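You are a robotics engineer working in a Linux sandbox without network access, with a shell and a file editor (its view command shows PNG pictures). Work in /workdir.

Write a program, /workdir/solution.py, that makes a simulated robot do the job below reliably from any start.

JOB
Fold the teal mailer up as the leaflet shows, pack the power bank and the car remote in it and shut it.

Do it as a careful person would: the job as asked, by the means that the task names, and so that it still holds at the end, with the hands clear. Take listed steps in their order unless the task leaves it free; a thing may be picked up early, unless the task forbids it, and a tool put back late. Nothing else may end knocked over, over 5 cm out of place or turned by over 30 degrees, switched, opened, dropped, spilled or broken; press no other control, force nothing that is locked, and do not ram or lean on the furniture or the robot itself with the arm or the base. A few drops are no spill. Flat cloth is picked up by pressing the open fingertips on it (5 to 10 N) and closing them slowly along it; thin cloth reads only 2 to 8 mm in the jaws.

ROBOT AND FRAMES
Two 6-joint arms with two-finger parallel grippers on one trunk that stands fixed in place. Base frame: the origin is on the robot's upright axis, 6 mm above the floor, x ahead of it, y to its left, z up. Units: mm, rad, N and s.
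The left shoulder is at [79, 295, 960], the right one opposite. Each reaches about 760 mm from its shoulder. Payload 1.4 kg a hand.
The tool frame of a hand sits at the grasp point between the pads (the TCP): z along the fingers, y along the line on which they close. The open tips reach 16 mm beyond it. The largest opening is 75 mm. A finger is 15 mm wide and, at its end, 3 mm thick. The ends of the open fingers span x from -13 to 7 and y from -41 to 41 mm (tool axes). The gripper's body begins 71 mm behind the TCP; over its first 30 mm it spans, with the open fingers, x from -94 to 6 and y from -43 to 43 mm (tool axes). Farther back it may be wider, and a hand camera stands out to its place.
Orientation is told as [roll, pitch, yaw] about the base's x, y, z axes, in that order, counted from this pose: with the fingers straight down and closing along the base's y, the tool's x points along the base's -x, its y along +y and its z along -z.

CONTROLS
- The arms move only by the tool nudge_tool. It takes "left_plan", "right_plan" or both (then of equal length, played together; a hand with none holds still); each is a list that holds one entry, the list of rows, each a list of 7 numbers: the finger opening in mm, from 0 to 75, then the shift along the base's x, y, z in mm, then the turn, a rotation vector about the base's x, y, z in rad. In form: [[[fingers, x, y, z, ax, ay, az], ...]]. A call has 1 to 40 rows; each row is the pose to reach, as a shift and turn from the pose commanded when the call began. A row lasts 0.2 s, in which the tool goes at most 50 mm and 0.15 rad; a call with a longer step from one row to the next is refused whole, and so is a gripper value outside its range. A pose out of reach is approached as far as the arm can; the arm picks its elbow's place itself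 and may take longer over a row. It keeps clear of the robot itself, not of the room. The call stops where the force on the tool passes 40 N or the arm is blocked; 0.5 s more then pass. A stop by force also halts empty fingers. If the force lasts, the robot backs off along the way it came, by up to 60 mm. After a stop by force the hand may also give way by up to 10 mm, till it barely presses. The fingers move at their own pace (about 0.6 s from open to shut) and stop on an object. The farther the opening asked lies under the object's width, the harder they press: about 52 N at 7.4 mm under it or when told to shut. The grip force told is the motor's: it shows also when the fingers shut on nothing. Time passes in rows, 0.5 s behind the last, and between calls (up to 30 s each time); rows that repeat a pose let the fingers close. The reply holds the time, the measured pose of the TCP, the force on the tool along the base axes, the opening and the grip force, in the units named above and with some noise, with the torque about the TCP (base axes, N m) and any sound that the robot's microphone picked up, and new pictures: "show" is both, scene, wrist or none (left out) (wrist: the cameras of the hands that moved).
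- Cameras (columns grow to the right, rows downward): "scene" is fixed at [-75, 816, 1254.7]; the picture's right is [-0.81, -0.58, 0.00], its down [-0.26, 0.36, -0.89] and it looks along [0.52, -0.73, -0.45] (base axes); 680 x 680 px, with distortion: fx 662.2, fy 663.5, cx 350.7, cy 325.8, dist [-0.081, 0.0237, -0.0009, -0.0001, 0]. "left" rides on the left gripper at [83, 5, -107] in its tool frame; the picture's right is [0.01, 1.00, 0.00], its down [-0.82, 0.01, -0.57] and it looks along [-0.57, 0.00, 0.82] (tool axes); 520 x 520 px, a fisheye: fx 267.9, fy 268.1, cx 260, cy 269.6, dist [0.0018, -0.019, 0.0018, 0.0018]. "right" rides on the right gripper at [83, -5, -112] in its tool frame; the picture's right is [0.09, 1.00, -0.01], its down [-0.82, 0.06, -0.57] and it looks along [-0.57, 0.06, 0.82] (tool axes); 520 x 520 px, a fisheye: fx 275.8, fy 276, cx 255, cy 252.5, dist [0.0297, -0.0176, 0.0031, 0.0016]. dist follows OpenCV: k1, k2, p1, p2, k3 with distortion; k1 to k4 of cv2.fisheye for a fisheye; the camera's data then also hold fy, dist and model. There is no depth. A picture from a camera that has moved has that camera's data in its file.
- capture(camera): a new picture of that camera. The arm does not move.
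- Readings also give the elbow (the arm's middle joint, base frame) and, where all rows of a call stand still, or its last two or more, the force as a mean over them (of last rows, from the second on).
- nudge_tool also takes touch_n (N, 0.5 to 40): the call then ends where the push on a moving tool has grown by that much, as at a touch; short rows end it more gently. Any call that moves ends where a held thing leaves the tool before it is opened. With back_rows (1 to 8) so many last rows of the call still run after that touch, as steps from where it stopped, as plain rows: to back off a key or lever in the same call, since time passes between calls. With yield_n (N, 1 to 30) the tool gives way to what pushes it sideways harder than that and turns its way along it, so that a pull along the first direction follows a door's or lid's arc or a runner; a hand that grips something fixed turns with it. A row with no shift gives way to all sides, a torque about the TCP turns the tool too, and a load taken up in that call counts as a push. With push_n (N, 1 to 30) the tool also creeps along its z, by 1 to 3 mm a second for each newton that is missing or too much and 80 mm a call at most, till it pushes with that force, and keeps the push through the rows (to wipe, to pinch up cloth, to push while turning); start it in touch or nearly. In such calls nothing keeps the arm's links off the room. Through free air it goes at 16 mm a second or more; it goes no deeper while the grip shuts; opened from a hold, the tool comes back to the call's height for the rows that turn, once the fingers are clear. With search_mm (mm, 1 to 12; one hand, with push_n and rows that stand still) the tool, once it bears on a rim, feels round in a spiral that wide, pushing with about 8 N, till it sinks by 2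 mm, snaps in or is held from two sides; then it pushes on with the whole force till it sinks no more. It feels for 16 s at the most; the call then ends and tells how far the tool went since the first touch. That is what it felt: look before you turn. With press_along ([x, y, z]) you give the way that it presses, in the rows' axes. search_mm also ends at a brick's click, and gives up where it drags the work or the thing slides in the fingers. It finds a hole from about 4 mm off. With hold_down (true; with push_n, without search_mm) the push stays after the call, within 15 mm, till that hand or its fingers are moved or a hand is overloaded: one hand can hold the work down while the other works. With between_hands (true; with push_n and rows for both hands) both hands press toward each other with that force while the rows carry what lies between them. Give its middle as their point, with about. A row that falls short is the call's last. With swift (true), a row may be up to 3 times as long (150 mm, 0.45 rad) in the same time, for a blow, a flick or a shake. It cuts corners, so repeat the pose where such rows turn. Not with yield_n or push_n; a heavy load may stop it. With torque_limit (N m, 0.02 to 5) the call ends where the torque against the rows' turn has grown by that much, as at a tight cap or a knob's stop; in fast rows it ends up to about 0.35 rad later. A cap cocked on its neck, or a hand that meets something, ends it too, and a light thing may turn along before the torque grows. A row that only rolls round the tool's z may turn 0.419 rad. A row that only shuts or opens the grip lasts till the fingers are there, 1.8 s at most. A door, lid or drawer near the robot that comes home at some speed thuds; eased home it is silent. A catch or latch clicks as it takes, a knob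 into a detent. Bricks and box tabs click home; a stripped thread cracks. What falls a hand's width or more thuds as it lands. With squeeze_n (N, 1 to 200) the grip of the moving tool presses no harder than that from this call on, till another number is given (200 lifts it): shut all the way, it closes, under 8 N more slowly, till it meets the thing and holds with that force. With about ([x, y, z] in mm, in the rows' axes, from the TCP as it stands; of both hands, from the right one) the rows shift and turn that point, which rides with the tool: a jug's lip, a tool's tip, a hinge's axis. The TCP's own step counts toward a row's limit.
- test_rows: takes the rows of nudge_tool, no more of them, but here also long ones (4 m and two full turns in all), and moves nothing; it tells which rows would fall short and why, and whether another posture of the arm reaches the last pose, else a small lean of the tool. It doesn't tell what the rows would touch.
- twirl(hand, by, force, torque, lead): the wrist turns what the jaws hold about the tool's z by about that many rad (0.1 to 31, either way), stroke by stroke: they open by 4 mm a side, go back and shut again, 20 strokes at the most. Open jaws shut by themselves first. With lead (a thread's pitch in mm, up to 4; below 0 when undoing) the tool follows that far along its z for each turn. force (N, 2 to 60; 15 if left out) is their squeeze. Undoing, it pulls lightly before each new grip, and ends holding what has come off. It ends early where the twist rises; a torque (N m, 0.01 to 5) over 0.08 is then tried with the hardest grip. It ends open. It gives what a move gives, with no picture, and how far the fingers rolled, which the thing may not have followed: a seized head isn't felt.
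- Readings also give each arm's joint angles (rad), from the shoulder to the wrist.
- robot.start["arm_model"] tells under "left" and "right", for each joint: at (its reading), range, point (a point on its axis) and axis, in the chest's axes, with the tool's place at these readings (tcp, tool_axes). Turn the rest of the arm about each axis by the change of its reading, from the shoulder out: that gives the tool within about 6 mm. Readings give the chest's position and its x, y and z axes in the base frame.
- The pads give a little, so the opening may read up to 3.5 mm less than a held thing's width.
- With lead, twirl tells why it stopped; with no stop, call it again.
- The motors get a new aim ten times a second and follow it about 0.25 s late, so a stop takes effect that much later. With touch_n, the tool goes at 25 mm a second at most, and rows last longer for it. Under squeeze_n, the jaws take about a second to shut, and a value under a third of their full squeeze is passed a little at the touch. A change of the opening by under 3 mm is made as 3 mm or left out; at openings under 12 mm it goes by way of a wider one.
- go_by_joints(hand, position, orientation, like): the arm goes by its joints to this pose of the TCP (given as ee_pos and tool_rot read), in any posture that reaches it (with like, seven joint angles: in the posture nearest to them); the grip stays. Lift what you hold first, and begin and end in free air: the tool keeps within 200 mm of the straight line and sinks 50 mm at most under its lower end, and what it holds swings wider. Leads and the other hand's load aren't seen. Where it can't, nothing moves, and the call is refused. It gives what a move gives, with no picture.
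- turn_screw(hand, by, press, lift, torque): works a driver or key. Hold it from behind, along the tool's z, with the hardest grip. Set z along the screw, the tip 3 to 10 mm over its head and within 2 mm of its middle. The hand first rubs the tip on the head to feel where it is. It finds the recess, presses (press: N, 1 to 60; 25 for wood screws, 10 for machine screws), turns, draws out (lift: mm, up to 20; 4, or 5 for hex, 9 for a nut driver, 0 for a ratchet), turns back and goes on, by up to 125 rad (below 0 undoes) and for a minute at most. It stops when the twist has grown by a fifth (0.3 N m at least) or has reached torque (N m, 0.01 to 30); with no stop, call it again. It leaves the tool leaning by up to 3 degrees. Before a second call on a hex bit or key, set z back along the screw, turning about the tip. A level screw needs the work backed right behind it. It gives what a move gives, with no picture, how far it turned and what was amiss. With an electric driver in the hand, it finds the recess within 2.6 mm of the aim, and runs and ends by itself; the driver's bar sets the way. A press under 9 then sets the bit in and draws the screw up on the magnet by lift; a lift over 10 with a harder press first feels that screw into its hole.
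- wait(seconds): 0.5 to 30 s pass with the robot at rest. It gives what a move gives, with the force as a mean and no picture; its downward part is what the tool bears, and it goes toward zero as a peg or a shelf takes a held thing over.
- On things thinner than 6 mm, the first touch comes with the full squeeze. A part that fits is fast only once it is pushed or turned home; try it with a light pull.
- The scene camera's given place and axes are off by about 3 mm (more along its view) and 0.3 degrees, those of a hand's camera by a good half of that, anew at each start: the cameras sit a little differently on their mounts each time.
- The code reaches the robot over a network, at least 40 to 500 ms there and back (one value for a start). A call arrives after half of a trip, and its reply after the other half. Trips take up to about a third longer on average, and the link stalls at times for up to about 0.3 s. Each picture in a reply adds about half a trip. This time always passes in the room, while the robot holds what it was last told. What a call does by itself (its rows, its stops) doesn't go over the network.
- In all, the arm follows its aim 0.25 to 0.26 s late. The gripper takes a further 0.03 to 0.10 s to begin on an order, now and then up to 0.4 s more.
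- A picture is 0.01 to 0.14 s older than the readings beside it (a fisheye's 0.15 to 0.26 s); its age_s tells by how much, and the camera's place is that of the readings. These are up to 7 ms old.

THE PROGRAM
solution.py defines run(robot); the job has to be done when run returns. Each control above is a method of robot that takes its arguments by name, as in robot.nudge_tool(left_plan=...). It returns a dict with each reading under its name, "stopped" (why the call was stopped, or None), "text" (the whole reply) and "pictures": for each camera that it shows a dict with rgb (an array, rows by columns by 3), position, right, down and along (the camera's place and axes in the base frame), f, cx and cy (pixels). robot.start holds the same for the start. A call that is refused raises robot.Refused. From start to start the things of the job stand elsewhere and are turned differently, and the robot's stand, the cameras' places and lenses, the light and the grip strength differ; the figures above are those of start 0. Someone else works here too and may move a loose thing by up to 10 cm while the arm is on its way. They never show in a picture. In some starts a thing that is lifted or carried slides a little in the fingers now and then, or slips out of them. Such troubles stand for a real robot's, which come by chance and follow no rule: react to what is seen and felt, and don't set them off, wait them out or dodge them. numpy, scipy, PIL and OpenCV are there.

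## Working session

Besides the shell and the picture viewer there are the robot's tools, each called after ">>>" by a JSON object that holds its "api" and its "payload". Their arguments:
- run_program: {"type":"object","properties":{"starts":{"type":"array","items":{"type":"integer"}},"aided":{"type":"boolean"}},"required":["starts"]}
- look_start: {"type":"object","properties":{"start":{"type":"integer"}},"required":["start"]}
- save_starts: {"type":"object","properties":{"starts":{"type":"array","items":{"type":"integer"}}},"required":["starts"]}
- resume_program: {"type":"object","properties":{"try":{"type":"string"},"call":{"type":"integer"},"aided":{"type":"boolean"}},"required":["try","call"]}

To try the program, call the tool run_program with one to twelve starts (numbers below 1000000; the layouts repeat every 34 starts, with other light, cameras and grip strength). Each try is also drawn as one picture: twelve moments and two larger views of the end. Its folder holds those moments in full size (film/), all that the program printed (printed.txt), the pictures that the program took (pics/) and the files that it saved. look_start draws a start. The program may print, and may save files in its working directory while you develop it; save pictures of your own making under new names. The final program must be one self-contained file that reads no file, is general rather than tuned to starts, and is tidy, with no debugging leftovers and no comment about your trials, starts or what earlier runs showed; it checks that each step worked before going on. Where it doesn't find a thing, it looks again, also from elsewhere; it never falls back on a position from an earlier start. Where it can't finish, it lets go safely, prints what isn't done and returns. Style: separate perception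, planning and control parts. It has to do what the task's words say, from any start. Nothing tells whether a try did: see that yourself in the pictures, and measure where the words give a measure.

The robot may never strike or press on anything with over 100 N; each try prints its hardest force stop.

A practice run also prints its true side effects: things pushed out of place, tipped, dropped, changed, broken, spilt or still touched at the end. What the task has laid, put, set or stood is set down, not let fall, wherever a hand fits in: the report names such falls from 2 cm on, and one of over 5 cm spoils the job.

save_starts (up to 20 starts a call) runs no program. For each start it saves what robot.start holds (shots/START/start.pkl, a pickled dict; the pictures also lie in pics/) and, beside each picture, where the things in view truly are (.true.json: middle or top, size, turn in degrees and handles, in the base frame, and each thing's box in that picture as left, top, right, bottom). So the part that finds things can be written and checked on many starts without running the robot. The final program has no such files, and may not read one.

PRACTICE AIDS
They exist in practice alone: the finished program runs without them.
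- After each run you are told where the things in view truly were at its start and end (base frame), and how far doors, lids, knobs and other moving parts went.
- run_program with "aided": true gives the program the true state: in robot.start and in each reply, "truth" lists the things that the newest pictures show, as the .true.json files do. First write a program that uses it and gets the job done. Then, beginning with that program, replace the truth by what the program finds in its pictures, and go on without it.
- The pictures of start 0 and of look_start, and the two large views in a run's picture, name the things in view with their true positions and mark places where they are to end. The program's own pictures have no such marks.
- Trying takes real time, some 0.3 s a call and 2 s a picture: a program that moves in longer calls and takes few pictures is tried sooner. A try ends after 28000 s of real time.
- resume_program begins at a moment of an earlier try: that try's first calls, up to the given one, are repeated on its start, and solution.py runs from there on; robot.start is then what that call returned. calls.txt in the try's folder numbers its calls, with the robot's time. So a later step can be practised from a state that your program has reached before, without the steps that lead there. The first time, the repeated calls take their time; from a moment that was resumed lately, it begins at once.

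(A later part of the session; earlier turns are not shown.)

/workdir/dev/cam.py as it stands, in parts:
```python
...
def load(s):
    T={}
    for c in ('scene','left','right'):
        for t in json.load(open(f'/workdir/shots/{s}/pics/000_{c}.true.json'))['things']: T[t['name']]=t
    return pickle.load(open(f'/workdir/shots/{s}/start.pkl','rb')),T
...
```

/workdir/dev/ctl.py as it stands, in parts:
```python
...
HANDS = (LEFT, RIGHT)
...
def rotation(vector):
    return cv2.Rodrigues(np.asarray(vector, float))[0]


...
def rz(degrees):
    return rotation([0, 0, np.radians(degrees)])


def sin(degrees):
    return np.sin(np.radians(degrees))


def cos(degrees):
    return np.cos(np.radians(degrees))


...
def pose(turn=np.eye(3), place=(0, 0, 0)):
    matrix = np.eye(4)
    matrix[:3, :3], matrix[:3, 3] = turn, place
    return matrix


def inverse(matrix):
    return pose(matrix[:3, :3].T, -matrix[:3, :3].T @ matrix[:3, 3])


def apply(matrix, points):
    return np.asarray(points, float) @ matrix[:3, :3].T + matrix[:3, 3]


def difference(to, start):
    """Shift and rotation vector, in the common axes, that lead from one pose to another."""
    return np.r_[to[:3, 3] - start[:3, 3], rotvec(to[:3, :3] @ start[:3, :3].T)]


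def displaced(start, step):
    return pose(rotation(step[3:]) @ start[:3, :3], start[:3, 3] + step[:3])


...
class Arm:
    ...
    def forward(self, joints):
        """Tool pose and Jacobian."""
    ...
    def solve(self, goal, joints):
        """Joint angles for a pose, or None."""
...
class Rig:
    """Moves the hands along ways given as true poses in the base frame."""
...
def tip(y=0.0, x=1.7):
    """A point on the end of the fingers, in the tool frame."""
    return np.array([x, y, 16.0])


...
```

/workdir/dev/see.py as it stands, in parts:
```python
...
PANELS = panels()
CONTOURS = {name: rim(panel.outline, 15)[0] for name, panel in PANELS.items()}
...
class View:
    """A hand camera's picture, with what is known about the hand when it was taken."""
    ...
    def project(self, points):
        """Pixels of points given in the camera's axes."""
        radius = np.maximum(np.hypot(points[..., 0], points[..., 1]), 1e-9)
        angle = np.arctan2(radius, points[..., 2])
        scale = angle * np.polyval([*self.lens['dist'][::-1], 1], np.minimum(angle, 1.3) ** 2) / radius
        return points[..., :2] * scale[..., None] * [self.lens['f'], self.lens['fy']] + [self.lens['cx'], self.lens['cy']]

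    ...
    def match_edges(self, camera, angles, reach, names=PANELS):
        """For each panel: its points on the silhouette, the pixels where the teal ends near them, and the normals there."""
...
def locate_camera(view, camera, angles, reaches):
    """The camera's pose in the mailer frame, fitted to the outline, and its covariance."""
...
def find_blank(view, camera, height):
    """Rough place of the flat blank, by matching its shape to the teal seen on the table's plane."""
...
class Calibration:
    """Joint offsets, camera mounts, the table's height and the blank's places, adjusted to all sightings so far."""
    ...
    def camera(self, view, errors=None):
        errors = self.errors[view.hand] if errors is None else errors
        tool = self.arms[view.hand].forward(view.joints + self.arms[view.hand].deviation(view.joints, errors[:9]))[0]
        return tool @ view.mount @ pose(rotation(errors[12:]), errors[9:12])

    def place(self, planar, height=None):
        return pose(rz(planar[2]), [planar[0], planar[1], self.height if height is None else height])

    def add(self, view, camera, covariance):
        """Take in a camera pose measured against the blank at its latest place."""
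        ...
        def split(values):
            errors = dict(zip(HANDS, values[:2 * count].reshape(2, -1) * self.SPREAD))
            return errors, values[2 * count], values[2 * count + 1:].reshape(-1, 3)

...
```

```bash
cd /workdir && cat runs/027_start*/log.txt; cat > dev/t1.py <<'E'
import sys,time; sys.path.insert(0,'/workdir/dev')
from see import *
import pickle,cam
np.set_printoptions(suppress=True,linewidth=200,precision=1)
d=sys.argv[1]; n=int(d.split('start')[-1]); S,T=cam.load(n)
class Rb: start=S
g=Rig(Rb); V=pickle.load(open(d+'/views.pkl','rb'))
C=Calibration(g.arms,740.); ims=[]; fits=[]
print(T['teal mailer'])
for tag,h,pic,read,q,op,*_ in V:
    t=time.time()
    qe=g.arms[h].solve(read,q)
    v=View(pic,h,read,qe,op)
    try:
        if not C.places or tag=='high':
            M=find_blank(v,C.camera(v),C.height); print('rough',M[:3,3],np.degrees(np.arctan2(M[1,0],M[0,0])))
            if not C.places: C.places.append(np.r_[M[:2,3],np.degrees(np.arctan2(M[1,0],M[0,0]))])
        else: M=C.place(C.places[-1])
        c0=inverse(M)@C.camera(v)
        c,cov=locate_camera(v,c0,{},(24,24,16,12,8,5,3,2))
        dd=difference(c,c0); C.add(v,c,cov); fits.append((v,c,cov))
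        print(h,tag,'%d %.2f'%v.stat,'move',dd[:3],np.degrees(dd[3:]),'sd',np.sqrt(np.diag(cov))[:3],'%.1fs'%(time.time()-t),C.places[-1],'%.1f'%C.height)
    except NotSeen as e: print(h,tag,e,getattr(v,'stat',0)); c=c0
    im=pic['rgb'].copy(); im[~v.clear]//=2
    for nme in PANELS: cv2.polylines(im,[np.round(v.project(apply(inverse(c),CONTOURS[nme]+[0,0,1.5]))*8).astype(np.int32)],True,(255,0,0),1,cv2.LINE_AA,3)
    ims.append(cv2.resize(im,(260,260),interpolation=cv2.INTER_AREA))
for h in HANDS: print(h,np.degrees(C.errors[h][:9]),C.errors[h][9:12],np.degrees(C.errors[h][12:]))
for v,c,w,i in C.sightings:
    m=inverse(C.place(C.places[i]))@C.camera(v); dd=difference(m,c); print(v.hand,dd[:3],np.degrees(dd[3:]),'tip',apply(m@inverse(v.mount),tip())-apply(c@inverse(v.mount),tip()))
pickle.dump(C,open(d+'/cal.pkl','wb'))
cv2.imwrite('/tmp/a.png',np.vstack([np.hstack(ims[i:i+7]) for i in range(0,28,7)])[...,::-1])
E
python dev/t1.py runs/027_start27
```

```text
{'name': 'teal mailer', 'centre': [452.0, -17.0, 734.0], 'size': [176.0, 105.0, 3.0], 'yaw': -91.0, 'tilt': 0, 'foot_top_z': [732.0, 735.0], 'box': [286, 201, 400, 270]}
rough [455. -40. 740.] -91.99999999999999
left high 179 0.23 move [17.6  9.4 10.7] [-2.4  1.4  2.4] sd [1.2 1.8 1.3] 0.3s [436.  -22.8 -92.8] 722.4
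left (0, 10, 0, 1) 156 0.23 move [  4.  -10.   -2.6] [0.7 0.2 0.1] sd [0.5 0.5 0.3] 0.3s [444.4 -26.8 -91.4] 722.9
left (0, 10, 80, 0) 154 0.24 move [2.9 3.8 2.9] [-0.4  0.1 -0.2] sd [0.8 0.4 0.3] 0.3s [441.8 -26.5 -90.8] 719.9
left (0, 45, 85, 0) 143 0.23 move [ 1.9  1.  -4.1] [ 0.1  0.4 -0.2] sd [1.2 0.3 0.5] 0.4s [441.1 -25.8 -91.3] 727.5
left (70, 40, 0, 0) 267 0.25 move [ 0.7  1.3 -0.3] [0.6 0.3 0.1] sd [0.6 0.4 0.4] 0.4s [440.8 -24.9 -91.3] 725.3
left (75, 40, -75, 0) 165 0.24 move [3.8 1.4 0.3] [0.5 0.  0.2] sd [0.4 0.3 0.3] 0.4s [439.5 -23.2 -91.3] 730.2
left (0, -15, 0, 3) 88 0.04 move [-8.3 -6.5 -7.1] [ 1.8 -1.1  0.2] sd [6.  2.2 2.5] 0.5s [439.4 -23.5 -91.2] 729.6
left (0, 30, 0, 0) 289 0.24 move [-0.9  0.9 -3.4] [ 0.4 -0.5 -0.4] sd [0.4 0.3 0.5] 0.4s [438.4 -23.2 -91. ] 733.6
left (-75, 40, 75, 0) 186 0.23 move [ 3.2 -4.9  0. ] [-0.2  0.1 -0.2] sd [0.3 0.5 0.3] 0.5s [439.8 -22.6 -90.8] 731.4
left (-70, 40, 0, 0) 283 0.23 move [ 2.  -4.2  2.1] [0.1 0.  0.1] sd [0.2 0.3 0.3] 0.5s [441.6 -23.  -90.8] 731.9
left (0, 45, -85, 0) 168 0.24 move [-2.3  2.6 -1.4] [ 0.  -0.4 -0.6] sd [0.3 0.4 0.2] 0.7s [440.5 -23.1 -90.7] 732.5
left (0, 10, -80, 0) 153 0.21 move [ 2.  -1.2  2. ] [ 0.4  0.3 -0.1] sd [0.7 0.5 0.3] 0.5s [440.6 -22.9 -90.6] 733.2
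left (0, 0, 0, 1) 167 0.23 move [-3.2 -0.5 -1.5] [ 0.6 -0.7 -0.1] sd [1.5 2.5 1.4] 0.5s [440.5 -22.9 -90.6] 733.5
left shut 277 0.23 move [ 1.   0.8 -0.9] [ 0.4 -0.8  0.2] sd [0.9 1.1 1.7] 0.5s [440.  -22.7 -90.6] 734.1
rough [455.  -20.  734.1] -91.99999999999999
right high 276 0.24 move [ 0.5 -4.3  1.7] [ 0.4  0.7 -1.3] sd [1.  0.7 0.7] 0.9s [440.3 -22.4 -90.6] 734.4
right (0, 10, 0, 0) 181 0.25 move [-2.5 -3.3 -4.7] [-0.  -0.9 -0.3] sd [0.7 0.4 0.4] 1.1s [448.3 -12.5 -89.1] 734.3
right (0, 10, 80, 0) 149 0.25 move [ 9.1 -1.9 -4.4] [-0.4  0.3  0.1] sd [0.7 0.5 0.3] 1.0s [448.  -12.7 -89.2] 734.4
right (0, 45, 85, 0) 166 0.24 move [-0.1  2.1 -1.9] [-0.4 -0.1  0.3] sd [0.8 0.5 0.3] 1.1s [447.7 -12.8 -89.2] 734.9
right (70, 40, 0, 0) 296 0.25 move [0.2 1.7 1.4] [-0.1 -0.4  0.1] sd [0.2 0.3 0.3] 0.9s [447.2 -12.7 -89.3] 736.2
right (75, 40, -75, 0) 217 0.24 move [ 3.5  0.7 -1.6] [0.2 0.1 0.1] sd [0.4 0.5 0.3] 0.8s [448.  -11.4 -89.2] 737.3
right (0, -15, 0, 2) 129 0.20 move [ 5.7 -3.9 -4.6] [ 1.4  1.1 -0.3] sd [1.3 1.5 0.8] 1.2s [448.3 -10.6 -89.1] 737.8
right (0, 30, 0, 0) 311 0.24 move [ 2.5  1.2 -0.3] [-0.   0.4  0.3] sd [0.4 0.3 0.5] 1.1s [448.2 -10.4 -89.2] 738.1
right (-75, 40, 75, 0) 151 0.21 move [ 0.3 -1.  -2.2] [ 0.3  0.2 -0.2] sd [0.9 0.3 0.3] 1.0s [448.4  -9.9 -89.2] 738.1
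right (-70, 40, 0, 0) 278 0.25 move [-3.1 -0.  -3.3] [ 0.3 -0.4 -0.3] sd [0.5 0.3 0.4] 1.0s [448.3 -10.4 -89.2] 737.6
right (0, 45, -85, 0) 199 0.25 move [ 3.4 -1.4  1.9] [0.2 0.5 0.8] sd [0.9 0.2 0.4] 1.0s [447.9 -10.9 -89.3] 736.8
right (0, 10, -80, 0) 176 0.25 move [-1.3  0.7  0.4] [ 0.2 -0.2 -0.3] sd [0.6 0.5 0.3] 0.9s [447.8 -11.2 -89.3] 736.6
right (0, 0, 0, 0) 216 0.25 move [ 2.6  0.6 -1. ] [ 0.   0.3 -0.1] sd [1.  0.9 0.7] 0.9s [447.8 -11.1 -89.3] 736.6
right shut 215 0.23 move [ 3.4  4.5 -3.9] [ 0.3  1.  -0. ] sd [1.  1.2 2. ] 0.9s [448.1 -10.6 -89.3] 736.3
left [-1.6 -1.4  0.2  2.5  0.2  3.6  1.9  0.2  1.1] [-2.2  0.2 -2.1] [-0.2  0.2  0.3]
right [ 0.6 -1.5 -0.1 -0.2 -0.3 -0.5  1.6  0.3  1. ] [ 3.9  0.3 -2.4] [-0.4 -0.  -0.1]
left [ 0.7 -2.5 -0.3] [0.3 0.1 0.1] tip [ 0.5 -1.9  0. ]
left [2.4 1.8 0.7] [ 0.2  0.  -0.1] tip [2.5 2.1 0.9]
left [ 1.4 -0.4 -1.5] [0.  0.2 0.2] tip [ 0.7 -0.5 -1.3]
left [ 0.7  0.2 -0.6] [-0.  -0.2  0.4] tip [ 0.1  0.1 -0.7]
left [-1.8 -0.4  1.6] [-0.2 -0.3 -0.1] tip [-1.4 -0.4  0.8]
left [-1.5  0.4 -0.1] [-0.2 -0.1 -0.2] tip [-0.8  0.  -0.6]
left [8.6 5.7 6.9] [-1.9  1.2 -0.2] tip [5.5 0.7 5.1]
left [ 1.7 -1.8  1.7] [-0.   0.1  0.3] tip [ 0.9 -1.4  1.5]
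left [-0.2  3.8  0.8] [ 0.2 -0.1  0.2] tip [-0.2  4.4  1. ]
left [-1.2  2.9 -1.5] [-0.  -0.2  0. ] tip [-1.   2.9 -0.9]
left [ 1.9 -1.6  0.9] [0.  0.3 0.5] tip [ 1.2 -0.6  0.3]
left [-1.1  2.  -1.5] [-0.5 -0.2  0.2] tip [-0.5  1.2 -0.9]
left [4.  0.9 2.1] [-0.6  0.6  0.1] tip [ 2.4 -0.3  1. ]
left [ 1.7 -3.3  1.1] [-0.1  0.8 -0.1] tip [ 0.  -3.7  0.9]
right [-2.  -0.6 -0.5] [ 0.2 -0.2 -0.3] tip [-1.3  0.  -0.4]
right [ 3.8  1.2 -1.6] [-0.1  0.5  0.1] tip [ 2.8  0.8 -1.2]
right [-0.2  0.8  1.1] [-0.1  0.1 -0.1] tip [-0.5  0.8  1.2]
right [ 0.3 -0.6  1. ] [-0.1  0.1 -0.3] tip [ 0.3 -0.2  1.1]
right [ 0.9  0.6 -1.6] [ 0.1  0.3 -0. ] tip [ 0.7  0.7 -0.8]
right [-1.3 -0.2 -0.5] [-0.2  0.2 -0.1] tip [-1.4 -0.1 -0.2]
right [-4.7  4.1  3.4] [-1.2 -0.8  0.1] tip [-2.7  1.1  2.1]
right [-1.9 -1.5  0.6] [ 0.1 -0.1 -0.3] tip [-1.3 -1.   0.6]
right [-0.8 -0.   0.9] [-0.2  0.   0.2] tip [-1.3 -0.3  0.5]
right [1.8 0.  2.7] [-0.2  0.4  0.3] tip [1.  0.2 1.8]
right [-2.8  0.9 -0.4] [-0.2 -0.3 -0.7] tip [-0.9  0.5 -0.7]
right [ 1.3 -0.6 -0.3] [-0.1  0.2  0.2] tip [ 0.6 -0.7 -0.6]
right [-2.3 -0.5  0.9] [ 0.  -0.2  0.1] tip [-2.  -0.5  0.8]
right [-2.7 -4.2  4.3] [-0.2 -1.   0. ] tip [-0.7 -4.5  3.9]
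```

View /tmp/a.png

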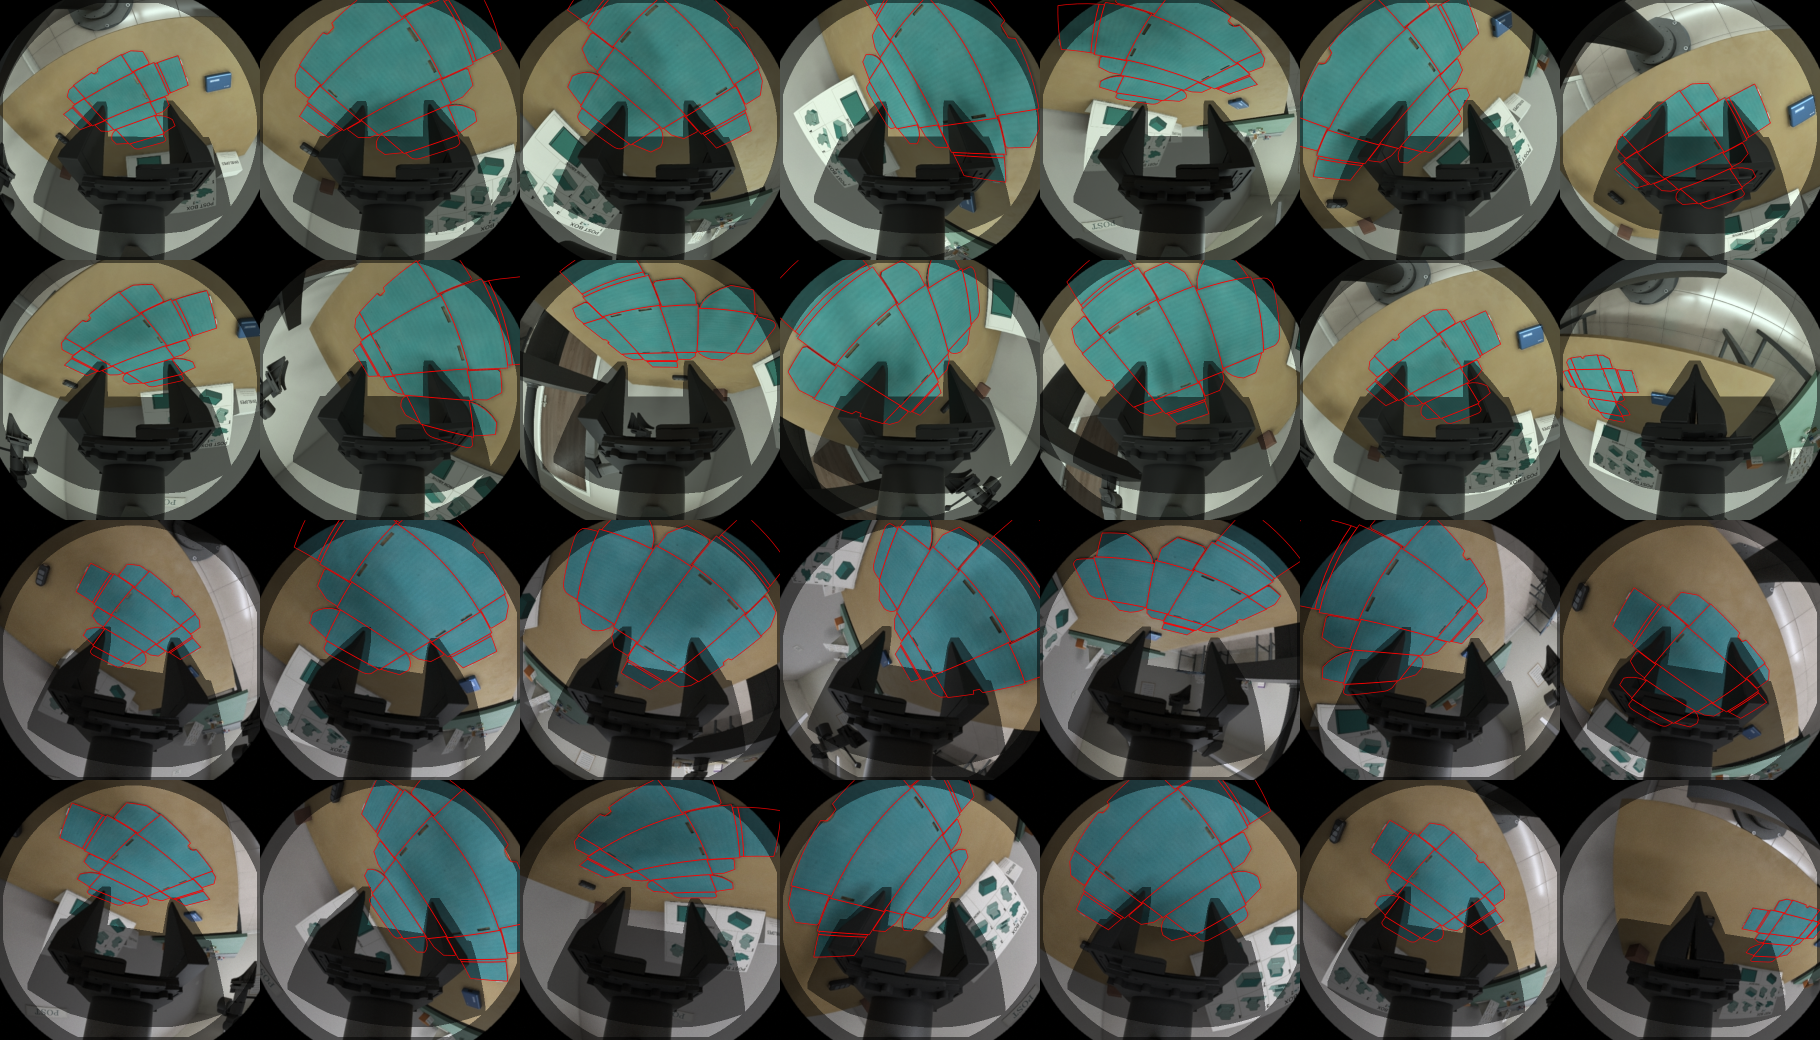

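```bash
cd /workdir && python dev/t1.py runs/027_start0 | grep -v tip | cut -c1-170| tail -32; cat > dev/t2.py <<'E'
import sys,time; sys.path.insert(0,'/workdir/dev')
from see import *
import pickle,cam
np.set_printoptions(suppress=True,linewidth=220,precision=2)
D=[]
for n in (27,0):
    d='runs/027_start%d'%n; C=pickle.load(open(d+'/cal.pkl','rb')); S,T=cam.load(n); V=pickle.load(open(d+'/views.pkl','rb'))
    m=T['teal mailer']; M=pose(rz(m['yaw']),[*m['centre'][:2],np.mean(m['foot_top_z'])])
    for h in HANDS:
        L=[]; Vh=[x for x in V if x[1]==h]; arm=C.arms[h]
        prev=arm.solve(Vh[-1][6],Vh[-1][4])
        for x in Vh:
            qc=arm.solve(x[6],x[4])
            for v,c,w,i in C.sightings:
                if v.lens is not None and np.allclose(v.lens['position'],x[2]['position']): L.append((v,c,w,qc-prev,qc-v.joints,x[4]-v.joints))
            prev=qc
        D.append((n,h,arm,M,L))
def grav(arm,q):
    # gravity torques by point masses
    link=np.eye(4); P=[];A=[];Ls=[]
    for point,axis,angle in zip(arm.points,arm.axes,q-arm.zero):
        P.append(apply(link,point)); A.append(link[:3,:3]@axis); t=rotation(axis*angle); link=link@pose(t,point-t@point); Ls.append(link)
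    tool=link@arm.tool
    ms=[(1,(P[1]+P[2])/2,1.2),(2,(P[2]+P[3])/2,.9),(3,(P[3]+P[4])/2,.45),(4,P[5],.4),(5,apply(tool,[-40,0,-85]),.7)]
    return np.array([sum(np.cross(c-P[j],[0,0,-9.8*m])@A[j] for k,c,m in ms if k>=j) for j in range(6)])/1e3
def fit(terms,show=False):
  for n,h,arm,M,L in D:
    G=[grav(arm,v.joints) for v,*_ in L]
    def res(p,raw=False):
        o=[]
        for (v,c,w,mv,lag,_),g in zip(L,G):
            q=v.joints; dq=p[:6]*.05; k=18
            for t in terms:
                dq=dq+p[k:k+6]*{'g':g*.004,'sg':np.tanh(g*10)*.005,'b':np.sign(mv)*.005,'lag':np.tanh(lag/.001)*.005,'s':(q-[0,1,1,0,1.57,0])*.01,'s2':np.sin(2*q)*.005,'c2':np.cos(2*q)*.005,'s1':np.sin(q)*.01,'c1':np.cos(q)*.01}[t]; k+=6
            m=inverse(displaced(M,p[12:18]*[.5,.5,.5,1e-5,1e-5,.008]))@arm.forward(q+dq)[0]@v.mount@pose(rotation(p[9:12]*.004),p[6:9]*[2,2,4])
            o.append(apply(m@inverse(v.mount),tip())-apply(c@inverse(v.mount),tip()) if raw else w@difference(m,c))
        return np.array(o) if raw else np.concatenate(o+[p])
    s=least_squares(res,np.zeros(18+6*len(terms)),loss='soft_l1',f_scale=2); r=res(s.x,True)
    print(terms,n,h,'cost %.0f'%s.cost,'tip rms',np.sqrt(np.median((r**2).sum(1))).round(2),*([np.degrees(s.x[:6]*.05),s.x[6:12],*s.x[18:].reshape(-1,6)] if show else []))
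if __name__=='__main__':
    for e in D[0][4][:6]: print(np.degrees(e[3]),np.degrees(e[4]),np.degrees(e[5]))
    for t in ([],['g'],['g','b'],['g','lag'],['g','s'],['g','sg'],['g','s1','c1']): fit(t,True)
E
python dev/t2.py
```

```text
rough [475. -30. 740.] 80.0
left high 299 0.26 move [-14.5 -21.4  11.5] [ 2.9 -2.1 -0.9] sd [0.7 0.7 0.5] 0.3s [460.6 -16.   80.2] 730.8
left (0, 10, 0, 0) 210 0.26 move [ 3.7 -9.2  2.2] [-0.  -0.2  0.1] sd [0.4 0.3 0.2] 0.3s [447.2  -8.9  76.9] 732.5
left (0, 10, 80, 0) 171 0.25 move [ 0.5 -1.3 -0.1] [ 0.6 -0.4 -0.2] sd [0.6 0.4 0.2] 0.3s [446.2  -9.4  77. ] 734.0
left (0, 45, 85, 0) 193 0.25 move [ 3.   0.6 -0.7] [ 0.   0.2 -0.4] sd [0.5 0.2 0.2] 0.3s [446.8 -10.   77.2] 737.7
left (70, 40, 0, 0) 278 0.25 move [-1.4 -0.6 -1. ] [-0.5 -0.3  0. ] sd [0.3 0.2 0.3] 0.4s [445.7  -8.8  77.3] 738.9
left (75, 40, -75, 0) 177 0.26 move [ 1.5  0.4 -0.4] [-0.3  0.4 -0.1] sd [0.6 0.3 0.3] 0.4s [445.6  -8.8  77.4] 738.9
left (0, -15, 0, 0) 188 0.39 move [ 2.8  3.  -3.1] [-0.9  0.5  0.5] sd [0.7 0.8 0.3] 0.4s [447.1 -10.2  77.3] 736.8
left (0, 30, 0, 0) 308 0.27 move [-0.5 -0.7 -2. ] [-0.1  0.1 -0.1] sd [0.3 0.3 0.3] 0.4s [446.5  -9.6  77.4] 737.8
left (-75, 40, 75, 0) 217 0.27 move [-1.5  0.2  0.6] [ 0.  -0.2 -0.2] sd [0.2 0.2 0.3] 0.5s [446.7  -9.   77.5] 737.9
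left (-70, 40, 0, 0) 325 0.24 move [-1.2  3.4  0.3] [ 0.1 -0.1  0. ] sd [0.2 0.2 0.3] 0.5s [447.   -8.9  77.5] 738.4
left (0, 45, -85, 0) 167 0.28 move [ 3.  -0.5  0.4] [0.3 0.1 0.1] sd [0.3 0.4 0.4] 0.4s [446.4  -8.7  77.5] 738.0
left (0, 10, -80, 0) 200 0.36 move [-0.4  3.3 -0.4] [-0.3 -0.3 -0. ] sd [0.5 0.4 0.2] 0.5s [446.8  -9.1  77.5] 738.3
left (0, 0, 0, 0) 205 0.28 move [ 2.1  2.3 -2.3] [-0.7  0.6  0.2] sd [1.1 1.3 0.6] 0.6s [446.8  -9.1  77.5] 738.0
left shut 243 0.25 move [ 4.9 -2.7 -5.4] [-0.2  1.3 -0. ] sd [1.1 1.1 1.3] 0.7s [447.4  -9.7  77.5] 737.4
rough [455.  -10.  737.4] 80.0
right high 324 0.27 move [-4.9  5.5  2.4] [-0.5 -1.  -1.4] sd [0.7 0.6 0.5] 0.9s [447.5  -9.6  77.5] 737.4
right (0, 10, 0, 0) 140 0.27 move [ 0.4  2.9 -4.1] [-0.5  0.4 -0.1] sd [0.6 0.4 0.3] 1.1s [453.6  -1.9  78.7] 737.6
right (0, 10, 80, 0) 199 0.27 move [-1.4  8.1 -2.6] [-0.1 -0.2 -0.2] sd [0.5 0.4 0.2] 1.2s [459.8   6.5  79.9] 737.3
right (0, 45, 85, 0) 222 0.25 move [-4.4 -2.4  0.9] [ 0.9 -0.2  0.7] sd [0.2 0.3 0.3] 1.3s [454.8   0.1  78.9] 737.1
right (70, 40, 0, 0) 298 0.24 move [-1.6 -2.8  0.1] [ 0.1  0.3 -0.1] sd [0.3 0.3 0.3] 0.9s [455.1   0.9  79. ] 737.8
right (75, 40, -75, 0) 193 0.26 move [-2.4 -0.8 -1.7] [-0.1 -0.   0.1] sd [0.3 0.3 0.3] 0.8s [455.7   2.   79.1] 738.3
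right (0, -15, 0, 0) 195 0.28 move [-2.8  3.9 -2.4] [-1.2 -0.6 -0.3] sd [0.7 0.7 0.3] 1.0s [455.9   2.8  79.2] 738.3
right (0, 30, 0, 0) 323 0.27 move [-1.2 -2.  -0.3] [0.2 0.2 0.2] sd [0.3 0.3 0.3] 1.0s [455.8   2.7  79.1] 738.1
right (-75, 40, 75, 0) 190 0.27 move [-1.9  0.1 -0.9] [-0.1 -0.1  0. ] sd [0.5 0.2 0.3] 0.7s [455.8   2.9  79.1] 737.9
right (-70, 40, 0, 0) 290 0.25 move [ 0.4  3.4 -2.8] [-0.2  0.3 -0. ] sd [0.4 0.2 0.3] 1.0s [456.    2.9  79.2] 737.7
right (0, 45, -85, 0) 181 0.25 move [-1.1 -0.5  2.6] [0.2 0.  0.6] sd [0.5 0.2 0.5] 0.8s [455.7   2.7  79.1] 737.4
right (0, 10, -80, 0) 190 0.26 move [0.4 0.1 1.1] [-0.   0.  -0.1] sd [0.5 0.4 0.3] 1.0s [455.6   2.7  79.1] 737.4
right (0, 0, 0, 0) 216 0.24 move [-1.8  2.1 -1.8] [-0.4 -0.3 -0.4] sd [0.8 0.9 0.5] 0.8s [455.7   2.8  79.1] 737.4
right shut 231 0.24 move [-2.9 -3.8  1.1] [ 0.1 -0.8 -0.2] sd [0.9 1.2 1.1] 0.8s [455.7   3.1  79.1] 737.3
left [-1.8 -0.4 -0.1  3.4  0.2 -3.6  0.6  0.3  0.9] [-0.9  1.6 -0.2] [-0.4  0.2  0.2]
right [ 1.1 -1.6  0.4 -1.  -0.   3.6  1.8  0.2  1. ] [-0.1  2.  -1.7] [-0.3 -0.2 -0.1]
[ 54.65  21.9  -32.97   3.09   0.54  24.61] [-0.32  0.25 -0.07  0.01 -0.1  -0.18] [-0.02  0.    0.14 -0.03  0.06  0.08]
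[  2.43  42.66 -43.92  -0.76  -0.54  -3.86] [-0.14 -0.21  1.21 -0.81 -0.31 -0.14] [-0.09  0.09 -0.21  0.13 -0.01 -0.03]
[-5.01 -7.11 13.04 -5.89 -0.87 75.06] [ 0.01 -0.99  1.81 -1.23  0.02  0.33] [-0.03 -0.11  0.07 -0.01  0.1   0.1 ]
[ -1.99 -28.34  74.12 -80.6   -4.08   4.97] [-0.15 -0.23  0.04 -0.03 -0.41 -0.08] [ 0.03  0.   -0.01 -0.03 -0.03 -0.01]
[ 25.08  28.15 -78.13  93.14  44.92   7.46] [ 0.08  1.04 -1.53  1.    0.2   0.45] [-0.02 -0.02 -0.06  0.04 -0.05 -0.06]
[ -5.3   10.35  -8.45  -2.15  -0.01 -75.39] [-0.03  0.32 -0.68  0.36 -0.   -0.07] [-0.04  0.15 -0.28  0.18  0.04  0.03]
[] 27 left cost 173 tip rms 1.83 [-1.11  0.77  0.03  2.28  0.15  3.81] [-1.13  0.26 -0.42 -0.89  0.89  1.17]
[] 27 right cost 116 tip rms 1.73 [-0.4   0.08  0.24 -0.53 -0.32 -0.18] [ 2.02  0.27 -0.67 -1.77 -0.29 -0.63]
[] 0 left cost 153 tip rms 1.42 [-0.22  0.5  -0.25  3.42  0.22 -3.45] [-0.58  0.99  0.1  -1.44  0.84  0.86]
[] 0 right cost 137 tip rms 1.58 [-0.67  0.13  0.46 -1.24 -0.04  3.82] [-0.1   1.07 -0.5  -1.2  -1.14 -0.58]
['g'] 27 left cost 155 tip rms 2.31 [-1.11 -0.3   0.17  2.32  0.16  3.79] [-1.07 -0.19 -0.24 -0.62  0.94  1.18] [ 0.    0.36 -0.24  2.37 -0.97  0.03]
['g'] 27 right cost 99 tip rms 1.49 [-0.38 -1.06  0.06 -0.5  -0.3  -0.18] [ 2.07 -0.2  -0.49 -1.68 -0.28 -0.6 ] [0.   0.34 0.24 2.2  0.59 0.07]
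['g'] 0 left cost 136 tip rms 1.51 [-0.26  0.69 -0.68  3.36  0.22 -3.45] [-0.54  0.72  0.17 -1.39  0.75  0.78] [ 0.   -0.05  0.19  1.95 -0.11  0.1 ]
['g'] 0 right cost 119 tip rms 1.42 [-0.61 -1.17  0.39 -1.24 -0.03  3.79] [-0.02  0.8  -0.36 -1.13 -1.04 -0.55] [-0.    0.43  0.25  2.26  0.36  0.06]
['g', 'b'] 27 left cost 133 tip rms 2.13 [-1.2  -0.13  0.45  2.35  0.11  3.9 ] [-1.04 -0.22 -0.19 -0.54  0.71  0.92] [ 0.    0.28 -0.48  1.77 -1.61  0.02] [-0.3   0.18 -0.22 -0.55 -0.75 -0.62]
['g', 'b'] 27 right cost 81 tip rms 1.35 [-0.34 -1.02 -0.35 -0.58 -0.28 -0.21] [ 2.07  0.03 -0.63 -1.76 -0.22 -0.54] [0.   0.39 0.54 2.14 0.8  0.04] [-0.29 -0.51 -0.19  0.15  0.16 -0.12]
['g', 'b'] 0 left cost 129 tip rms 1.38 [-0.36  0.83 -0.84  3.38  0.2  -3.42] [-0.59  0.73  0.17 -1.13  0.58  0.68] [ 0.   -0.07  0.19  1.72 -0.11  0.04] [-0.29  0.07  0.18 -0.01 -0.42 -0.13]
['g', 'b'] 0 right cost 106 tip rms 1.4 [-0.57 -1.48  0.38 -1.37  0.02  3.81] [-0.02  0.83 -0.43 -0.97 -0.97 -0.51] [ 0.    0.57  0.34  2.59 -0.12  0.03] [-0.03 -0.43 -0.08  0.21 -0.22 -0.22]
['g', 'lag'] 27 left cost 139 tip rms 2.44 [-1.12  0.09  0.01  2.42  0.15  3.69] [-0.98 -0.03 -0.34 -0.73  1.2   1.44] [-0.    0.26 -0.23  1.63 -0.51  0.03] [ 0.42  0.25 -0.19 -0.55  0.59  0.21]
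['g', 'lag'] 27 right cost 90 tip rms 1.52 [-0.37 -1.34 -0.03 -0.55 -0.27 -0.16] [ 2.01 -0.17 -0.48 -1.67 -0.24 -0.56] [-0.    0.43  0.44  2.04  0.52  0.07] [-0.12 -0.55 -0.23 -0.02  0.07  0.12]
['g', 'lag'] 0 left cost 131 tip rms 1.44 [-0.26  0.85 -0.95  3.37  0.22 -3.41] [-0.59  0.64  0.15 -1.31  0.81  0.85] [-0.   -0.11  0.42  1.76  0.09  0.06] [-0.19  0.22  0.36  0.01  0.09 -0.09]
['g', 'lag'] 0 right cost 114 tip rms 1.3 [-0.61 -1.46  0.48 -1.25  0.02  3.83] [-0.02  0.75 -0.28 -1.05 -0.95 -0.51] [ 0.    0.53  0.22  2.55 -0.09  0.07] [ 0.21 -0.2   0.02  0.27 -0.16  0.11]
['g', 's'] 27 left cost 149 tip rms 2.14 [-0.92  1.29 -0.24  2.25  0.16  3.76] [-1.05  0.1  -0.39 -0.58  0.96  1.18] [-0.   -0.2   0.05  2.51 -0.06 -0.03] [-0.65  0.99 -0.2  -0.02  0.37 -0.13]
['g', 's'] 27 right cost 99 tip rms 1.49 [-0.42 -0.88  0.34 -0.72 -0.29 -0.18] [ 2.09 -0.26 -0.45 -1.72 -0.27 -0.59] [-0.    0.25  0.1   2.95  0.14  0.09] [ 0.14  0.22 -0.05  0.25 -0.17  0.04]
['g', 's'] 0 left cost 131 tip rms 1.52 [-0.19  0.5  -1.03  3.41  0.22 -3.44] [-0.54  0.74  0.12 -1.37  0.74  0.78] [ 0.    0.09  0.21  2.05 -0.06 -0.02] [-0.37 -0.47  0.06  0.03  0.04 -0.2 ]
['g', 's'] 0 right cost 110 tip rms 1.49 [-0.69 -0.53  1.13 -1.36 -0.03  3.76] [-0.01  0.75 -0.37 -0.93 -1.02 -0.55] [-0.    0.03  0.31  2.4   0.03  0.09] [ 0.58  0.92 -0.54 -0.33 -0.04 -0.12]
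['g', 'sg'] 27 left cost 148 tip rms 2.25 [-1.13 -0.28  0.76  2.02  0.17  3.78] [-1.09 -0.28 -0.19 -0.57  0.92  1.17] [ 0.    0.35 -0.76  1.41 -0.41  0.03] [ 0.   -0.01  0.03  1.56 -0.31  0.31]
['g', 'sg'] 27 right cost 95 tip rms 1.51 [-0.39 -1.09  0.62 -0.65 -0.31 -0.16] [ 2.1  -0.34 -0.46 -1.6  -0.3  -0.62] [-0.    0.34 -0.2   1.3  -0.15  0.05] [ 0.   -0.04  0.02  0.79  0.4   0.69]
['g', 'sg'] 0 left cost 126 tip rms 1.49 [-0.27  0.88 -0.36  3.22  0.22 -3.44] [-0.59  0.67  0.17 -1.43  0.77  0.81] [ 0.   -0.12 -0.14  0.48  0.57  0.07] [ 0.    0.03 -0.01  1.25 -0.34  1.01]
['g', 'sg'] 0 right cost 116 tip rms 1.47 [-0.61 -1.09  0.64 -1.31 -0.03  3.8 ] [-0.03  0.73 -0.35 -1.12 -1.06 -0.56] [-0.    0.4   0.01  1.43  0.26  0.05] [-0.   -0.04  0.02  0.68  0.06  0.59]
['g', 's1', 'c1'] 27 left cost 142 tip rms 1.76 [-0.98  0.45  0.68  2.15  0.53  3.65] [-1.02 -0.08 -0.26 -0.6   0.97  1.21] [-0.    0.07  0.25  2.32 -0.08 -0.02] [-0.67  0.14 -2.32  0.25 -0.72 -0.15] [ 0.06 -0.14 -0.27  0.08 -0.37  0.36]
['g', 's1', 'c1'] 27 right cost 94 tip rms 1.43 [-0.42 -1.04  0.17 -0.83  0.42 -0.2 ] [ 2.08 -0.22 -0.49 -1.68 -0.28 -0.61] [0.   0.11 0.01 2.67 0.14 0.09] [ 0.14  0.98  0.49  0.37 -1.37  0.04] [-0.04  0.31  0.1   0.29  0.16  0.01]
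['g', 's1', 'c1'] 0 left cost 129 tip rms 1.56 [-0.35  0.43 -0.82  2.92  0.27 -3.44] [-0.57  0.72  0.13 -1.35  0.78  0.81] [-0.    0.12 -0.29  2.34 -0.04 -0.01] [-0.33 -0.29  0.5   0.69 -0.1  -0.26] [ 0.25  0.57 -0.27  0.8  -0.04  0.02]
['g', 's1', 'c1'] 0 right cost 108 tip rms 1.36 [-0.53 -0.55  0.63 -1.36  0.47  3.75] [ 0.    0.74 -0.36 -0.95 -1.02 -0.56] [0.   0.05 0.17 2.48 0.04 0.1 ] [ 0.53  0.55  0.91 -0.43 -0.96 -0.16] [-0.31 -0.91  0.4   0.04  0.01  0.03]
```

```bash
cd /workdir && cat > dev/t3.py <<'E'
import sys; sys.path.insert(0,'/workdir/dev')
from t2 import *
import matplotlib
E
python -c "import matplotlib" ; cat > dev/t3.py <<'E'
import sys; sys.path.insert(0,'/workdir/dev')
from t2 import *
from collections import defaultdict
acc=defaultdict(list); R=[]
for n,h,arm,M,L in D:
    for v,c,*_ in L:
        m=v.match_edges(c,{},2)
        for name,(P,px,N) in m.items():
            if not len(P): continue
            e=((px-v.project(apply(inverse(c),P)))*N).sum(1)
            for p,ei,ni,pi in zip(P,e,N,px):
                k=np.argmin(np.linalg.norm(EDGES[name][0][:,:2]-p[:2],axis=1)); o=EDGES[name][1][k]
                sc=(v.project(apply(inverse(c),p+o))-v.project(apply(inverse(c),p)))@ni
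                th=(v.project(apply(inverse(c),p-[0,0,3]))-v.project(apply(inverse(c),p)))@ni
                R.append((ei,sc,th,name.replace('left ','').replace('right ',''),abs(p[0]),p[1],o[0]*np.sign(p[0]),o[1],*ni,*pi,len(D)))
e,sc,th=np.array([r[:3] for r in R]).T
for a,b in zip([-9,-3,-2,-1,0,1,2,3],[-3,-2,-1,0,1,2,3,9]): k=(th>a)&(th<=b); print('thick px',a,b,k.sum(),np.median(e[k]).round(2) if k.any() else '')
for r in R: acc[(r[3],round(r[6],1)+0,round(r[7],1)+0)].append((r[0]/r[1],r[4],r[5]))
for k in sorted(acc): a=np.array(acc[k]); print(k[0],float(k[1]),float(k[2]),len(a),np.median(a,0))
v,c,*_=D[0][4][9]
cv2.imwrite('/tmp/a.png',cv2.resize(v.lens['rgb'][20:260,60:460,::-1],None,fx=4,fy=4,interpolation=cv2.INTER_CUBIC))
E
python dev/t3.py
```

```text
thick px -9 -3 28 0.0
thick px -3 -2 2146 0.0
thick px -2 -1 4596 0.0
thick px -1 0 1969 0.0
thick px 0 1 1936 0.0
thick px 1 2 969 0.0
thick px 2 3 354 0.0
thick px 3 9 0 
back 1.0 0.0 65 [  0.9  85.  108. ]
back ear 0.0 1.0 363 [  0.18 100.83 107.37]
back ear 0.5 0.9 572 [  0.  122.5  99.5]
back ear 1.0 0.0 631 [ -0.59 135.    77.07]
front -0.9 -0.4 206 [  -0.86    8.5  -106.5 ]
front 0.0 -1.0 1381 [   0.17   43.12 -110.  ]
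front 1.0 0.0 64 [   1.24   85.   -107.5 ]
front ear -1.0 0.0 5 [   2.77   85.   -105.5 ]
front ear 0.0 -1.0 495 [   0.    97.5 -107.5]
front ear 0.5 -0.9 479 [  0.  122.5 -99.5]
front ear 1.0 0.0 561 [ -0.62 135.   -72.93]
inner 0.1 -1.0 793 [ -0.28 181.6  -48.5 ]
inner 0.1 1.0 763 [ -0.2  177.28  48.73]
inner 1.0 0.0 1034 [  0.46 210.    -2.34]
lid 0.0 1.0 85 [  0.62  75.   212.3 ]
lid 1.0 0.0 199 [  0.86  77.5  205.19]
outer 0.0 -1.0 197 [  0.   139.38 -54.  ]
outer 0.0 1.0 183 [  0.   139.38  54.  ]
outer 1.0 0.0 148 [  1.3  146.3  -42.14]
top 1.0 0.0 54 [  1.81 153.2  -42.98]
tuck 0.0 1.0 544 [  0.55  27.55 263.  ]
tuck 0.2 1.0 147 [  0.    57.   262.25]
tuck 1.0 0.0 450 [  0.    73.   225.81]
tuck 1.0 0.2 156 [  0.    72.25 247.  ]
wing 0.3 -0.9 32 [  0.5   88.41 116.76]
wing 0.3 0.9 738 [ -0.34 104.29 197.26]
wing 0.6 -0.8 344 [  0.44  99.   123.  ]
wing 0.7 -0.7 422 [ -0.07 112.   134.5 ]
wing 0.8 -0.5 366 [ -0.55 122.5  148.  ]
wing 1.0 0.0 521 [  0.   127.   169.93]Traceback (most recent call last):
  File "<string>", line 1, in <module>
    import matplotlib
ModuleNotFoundError: No module named 'matplotlib'
```

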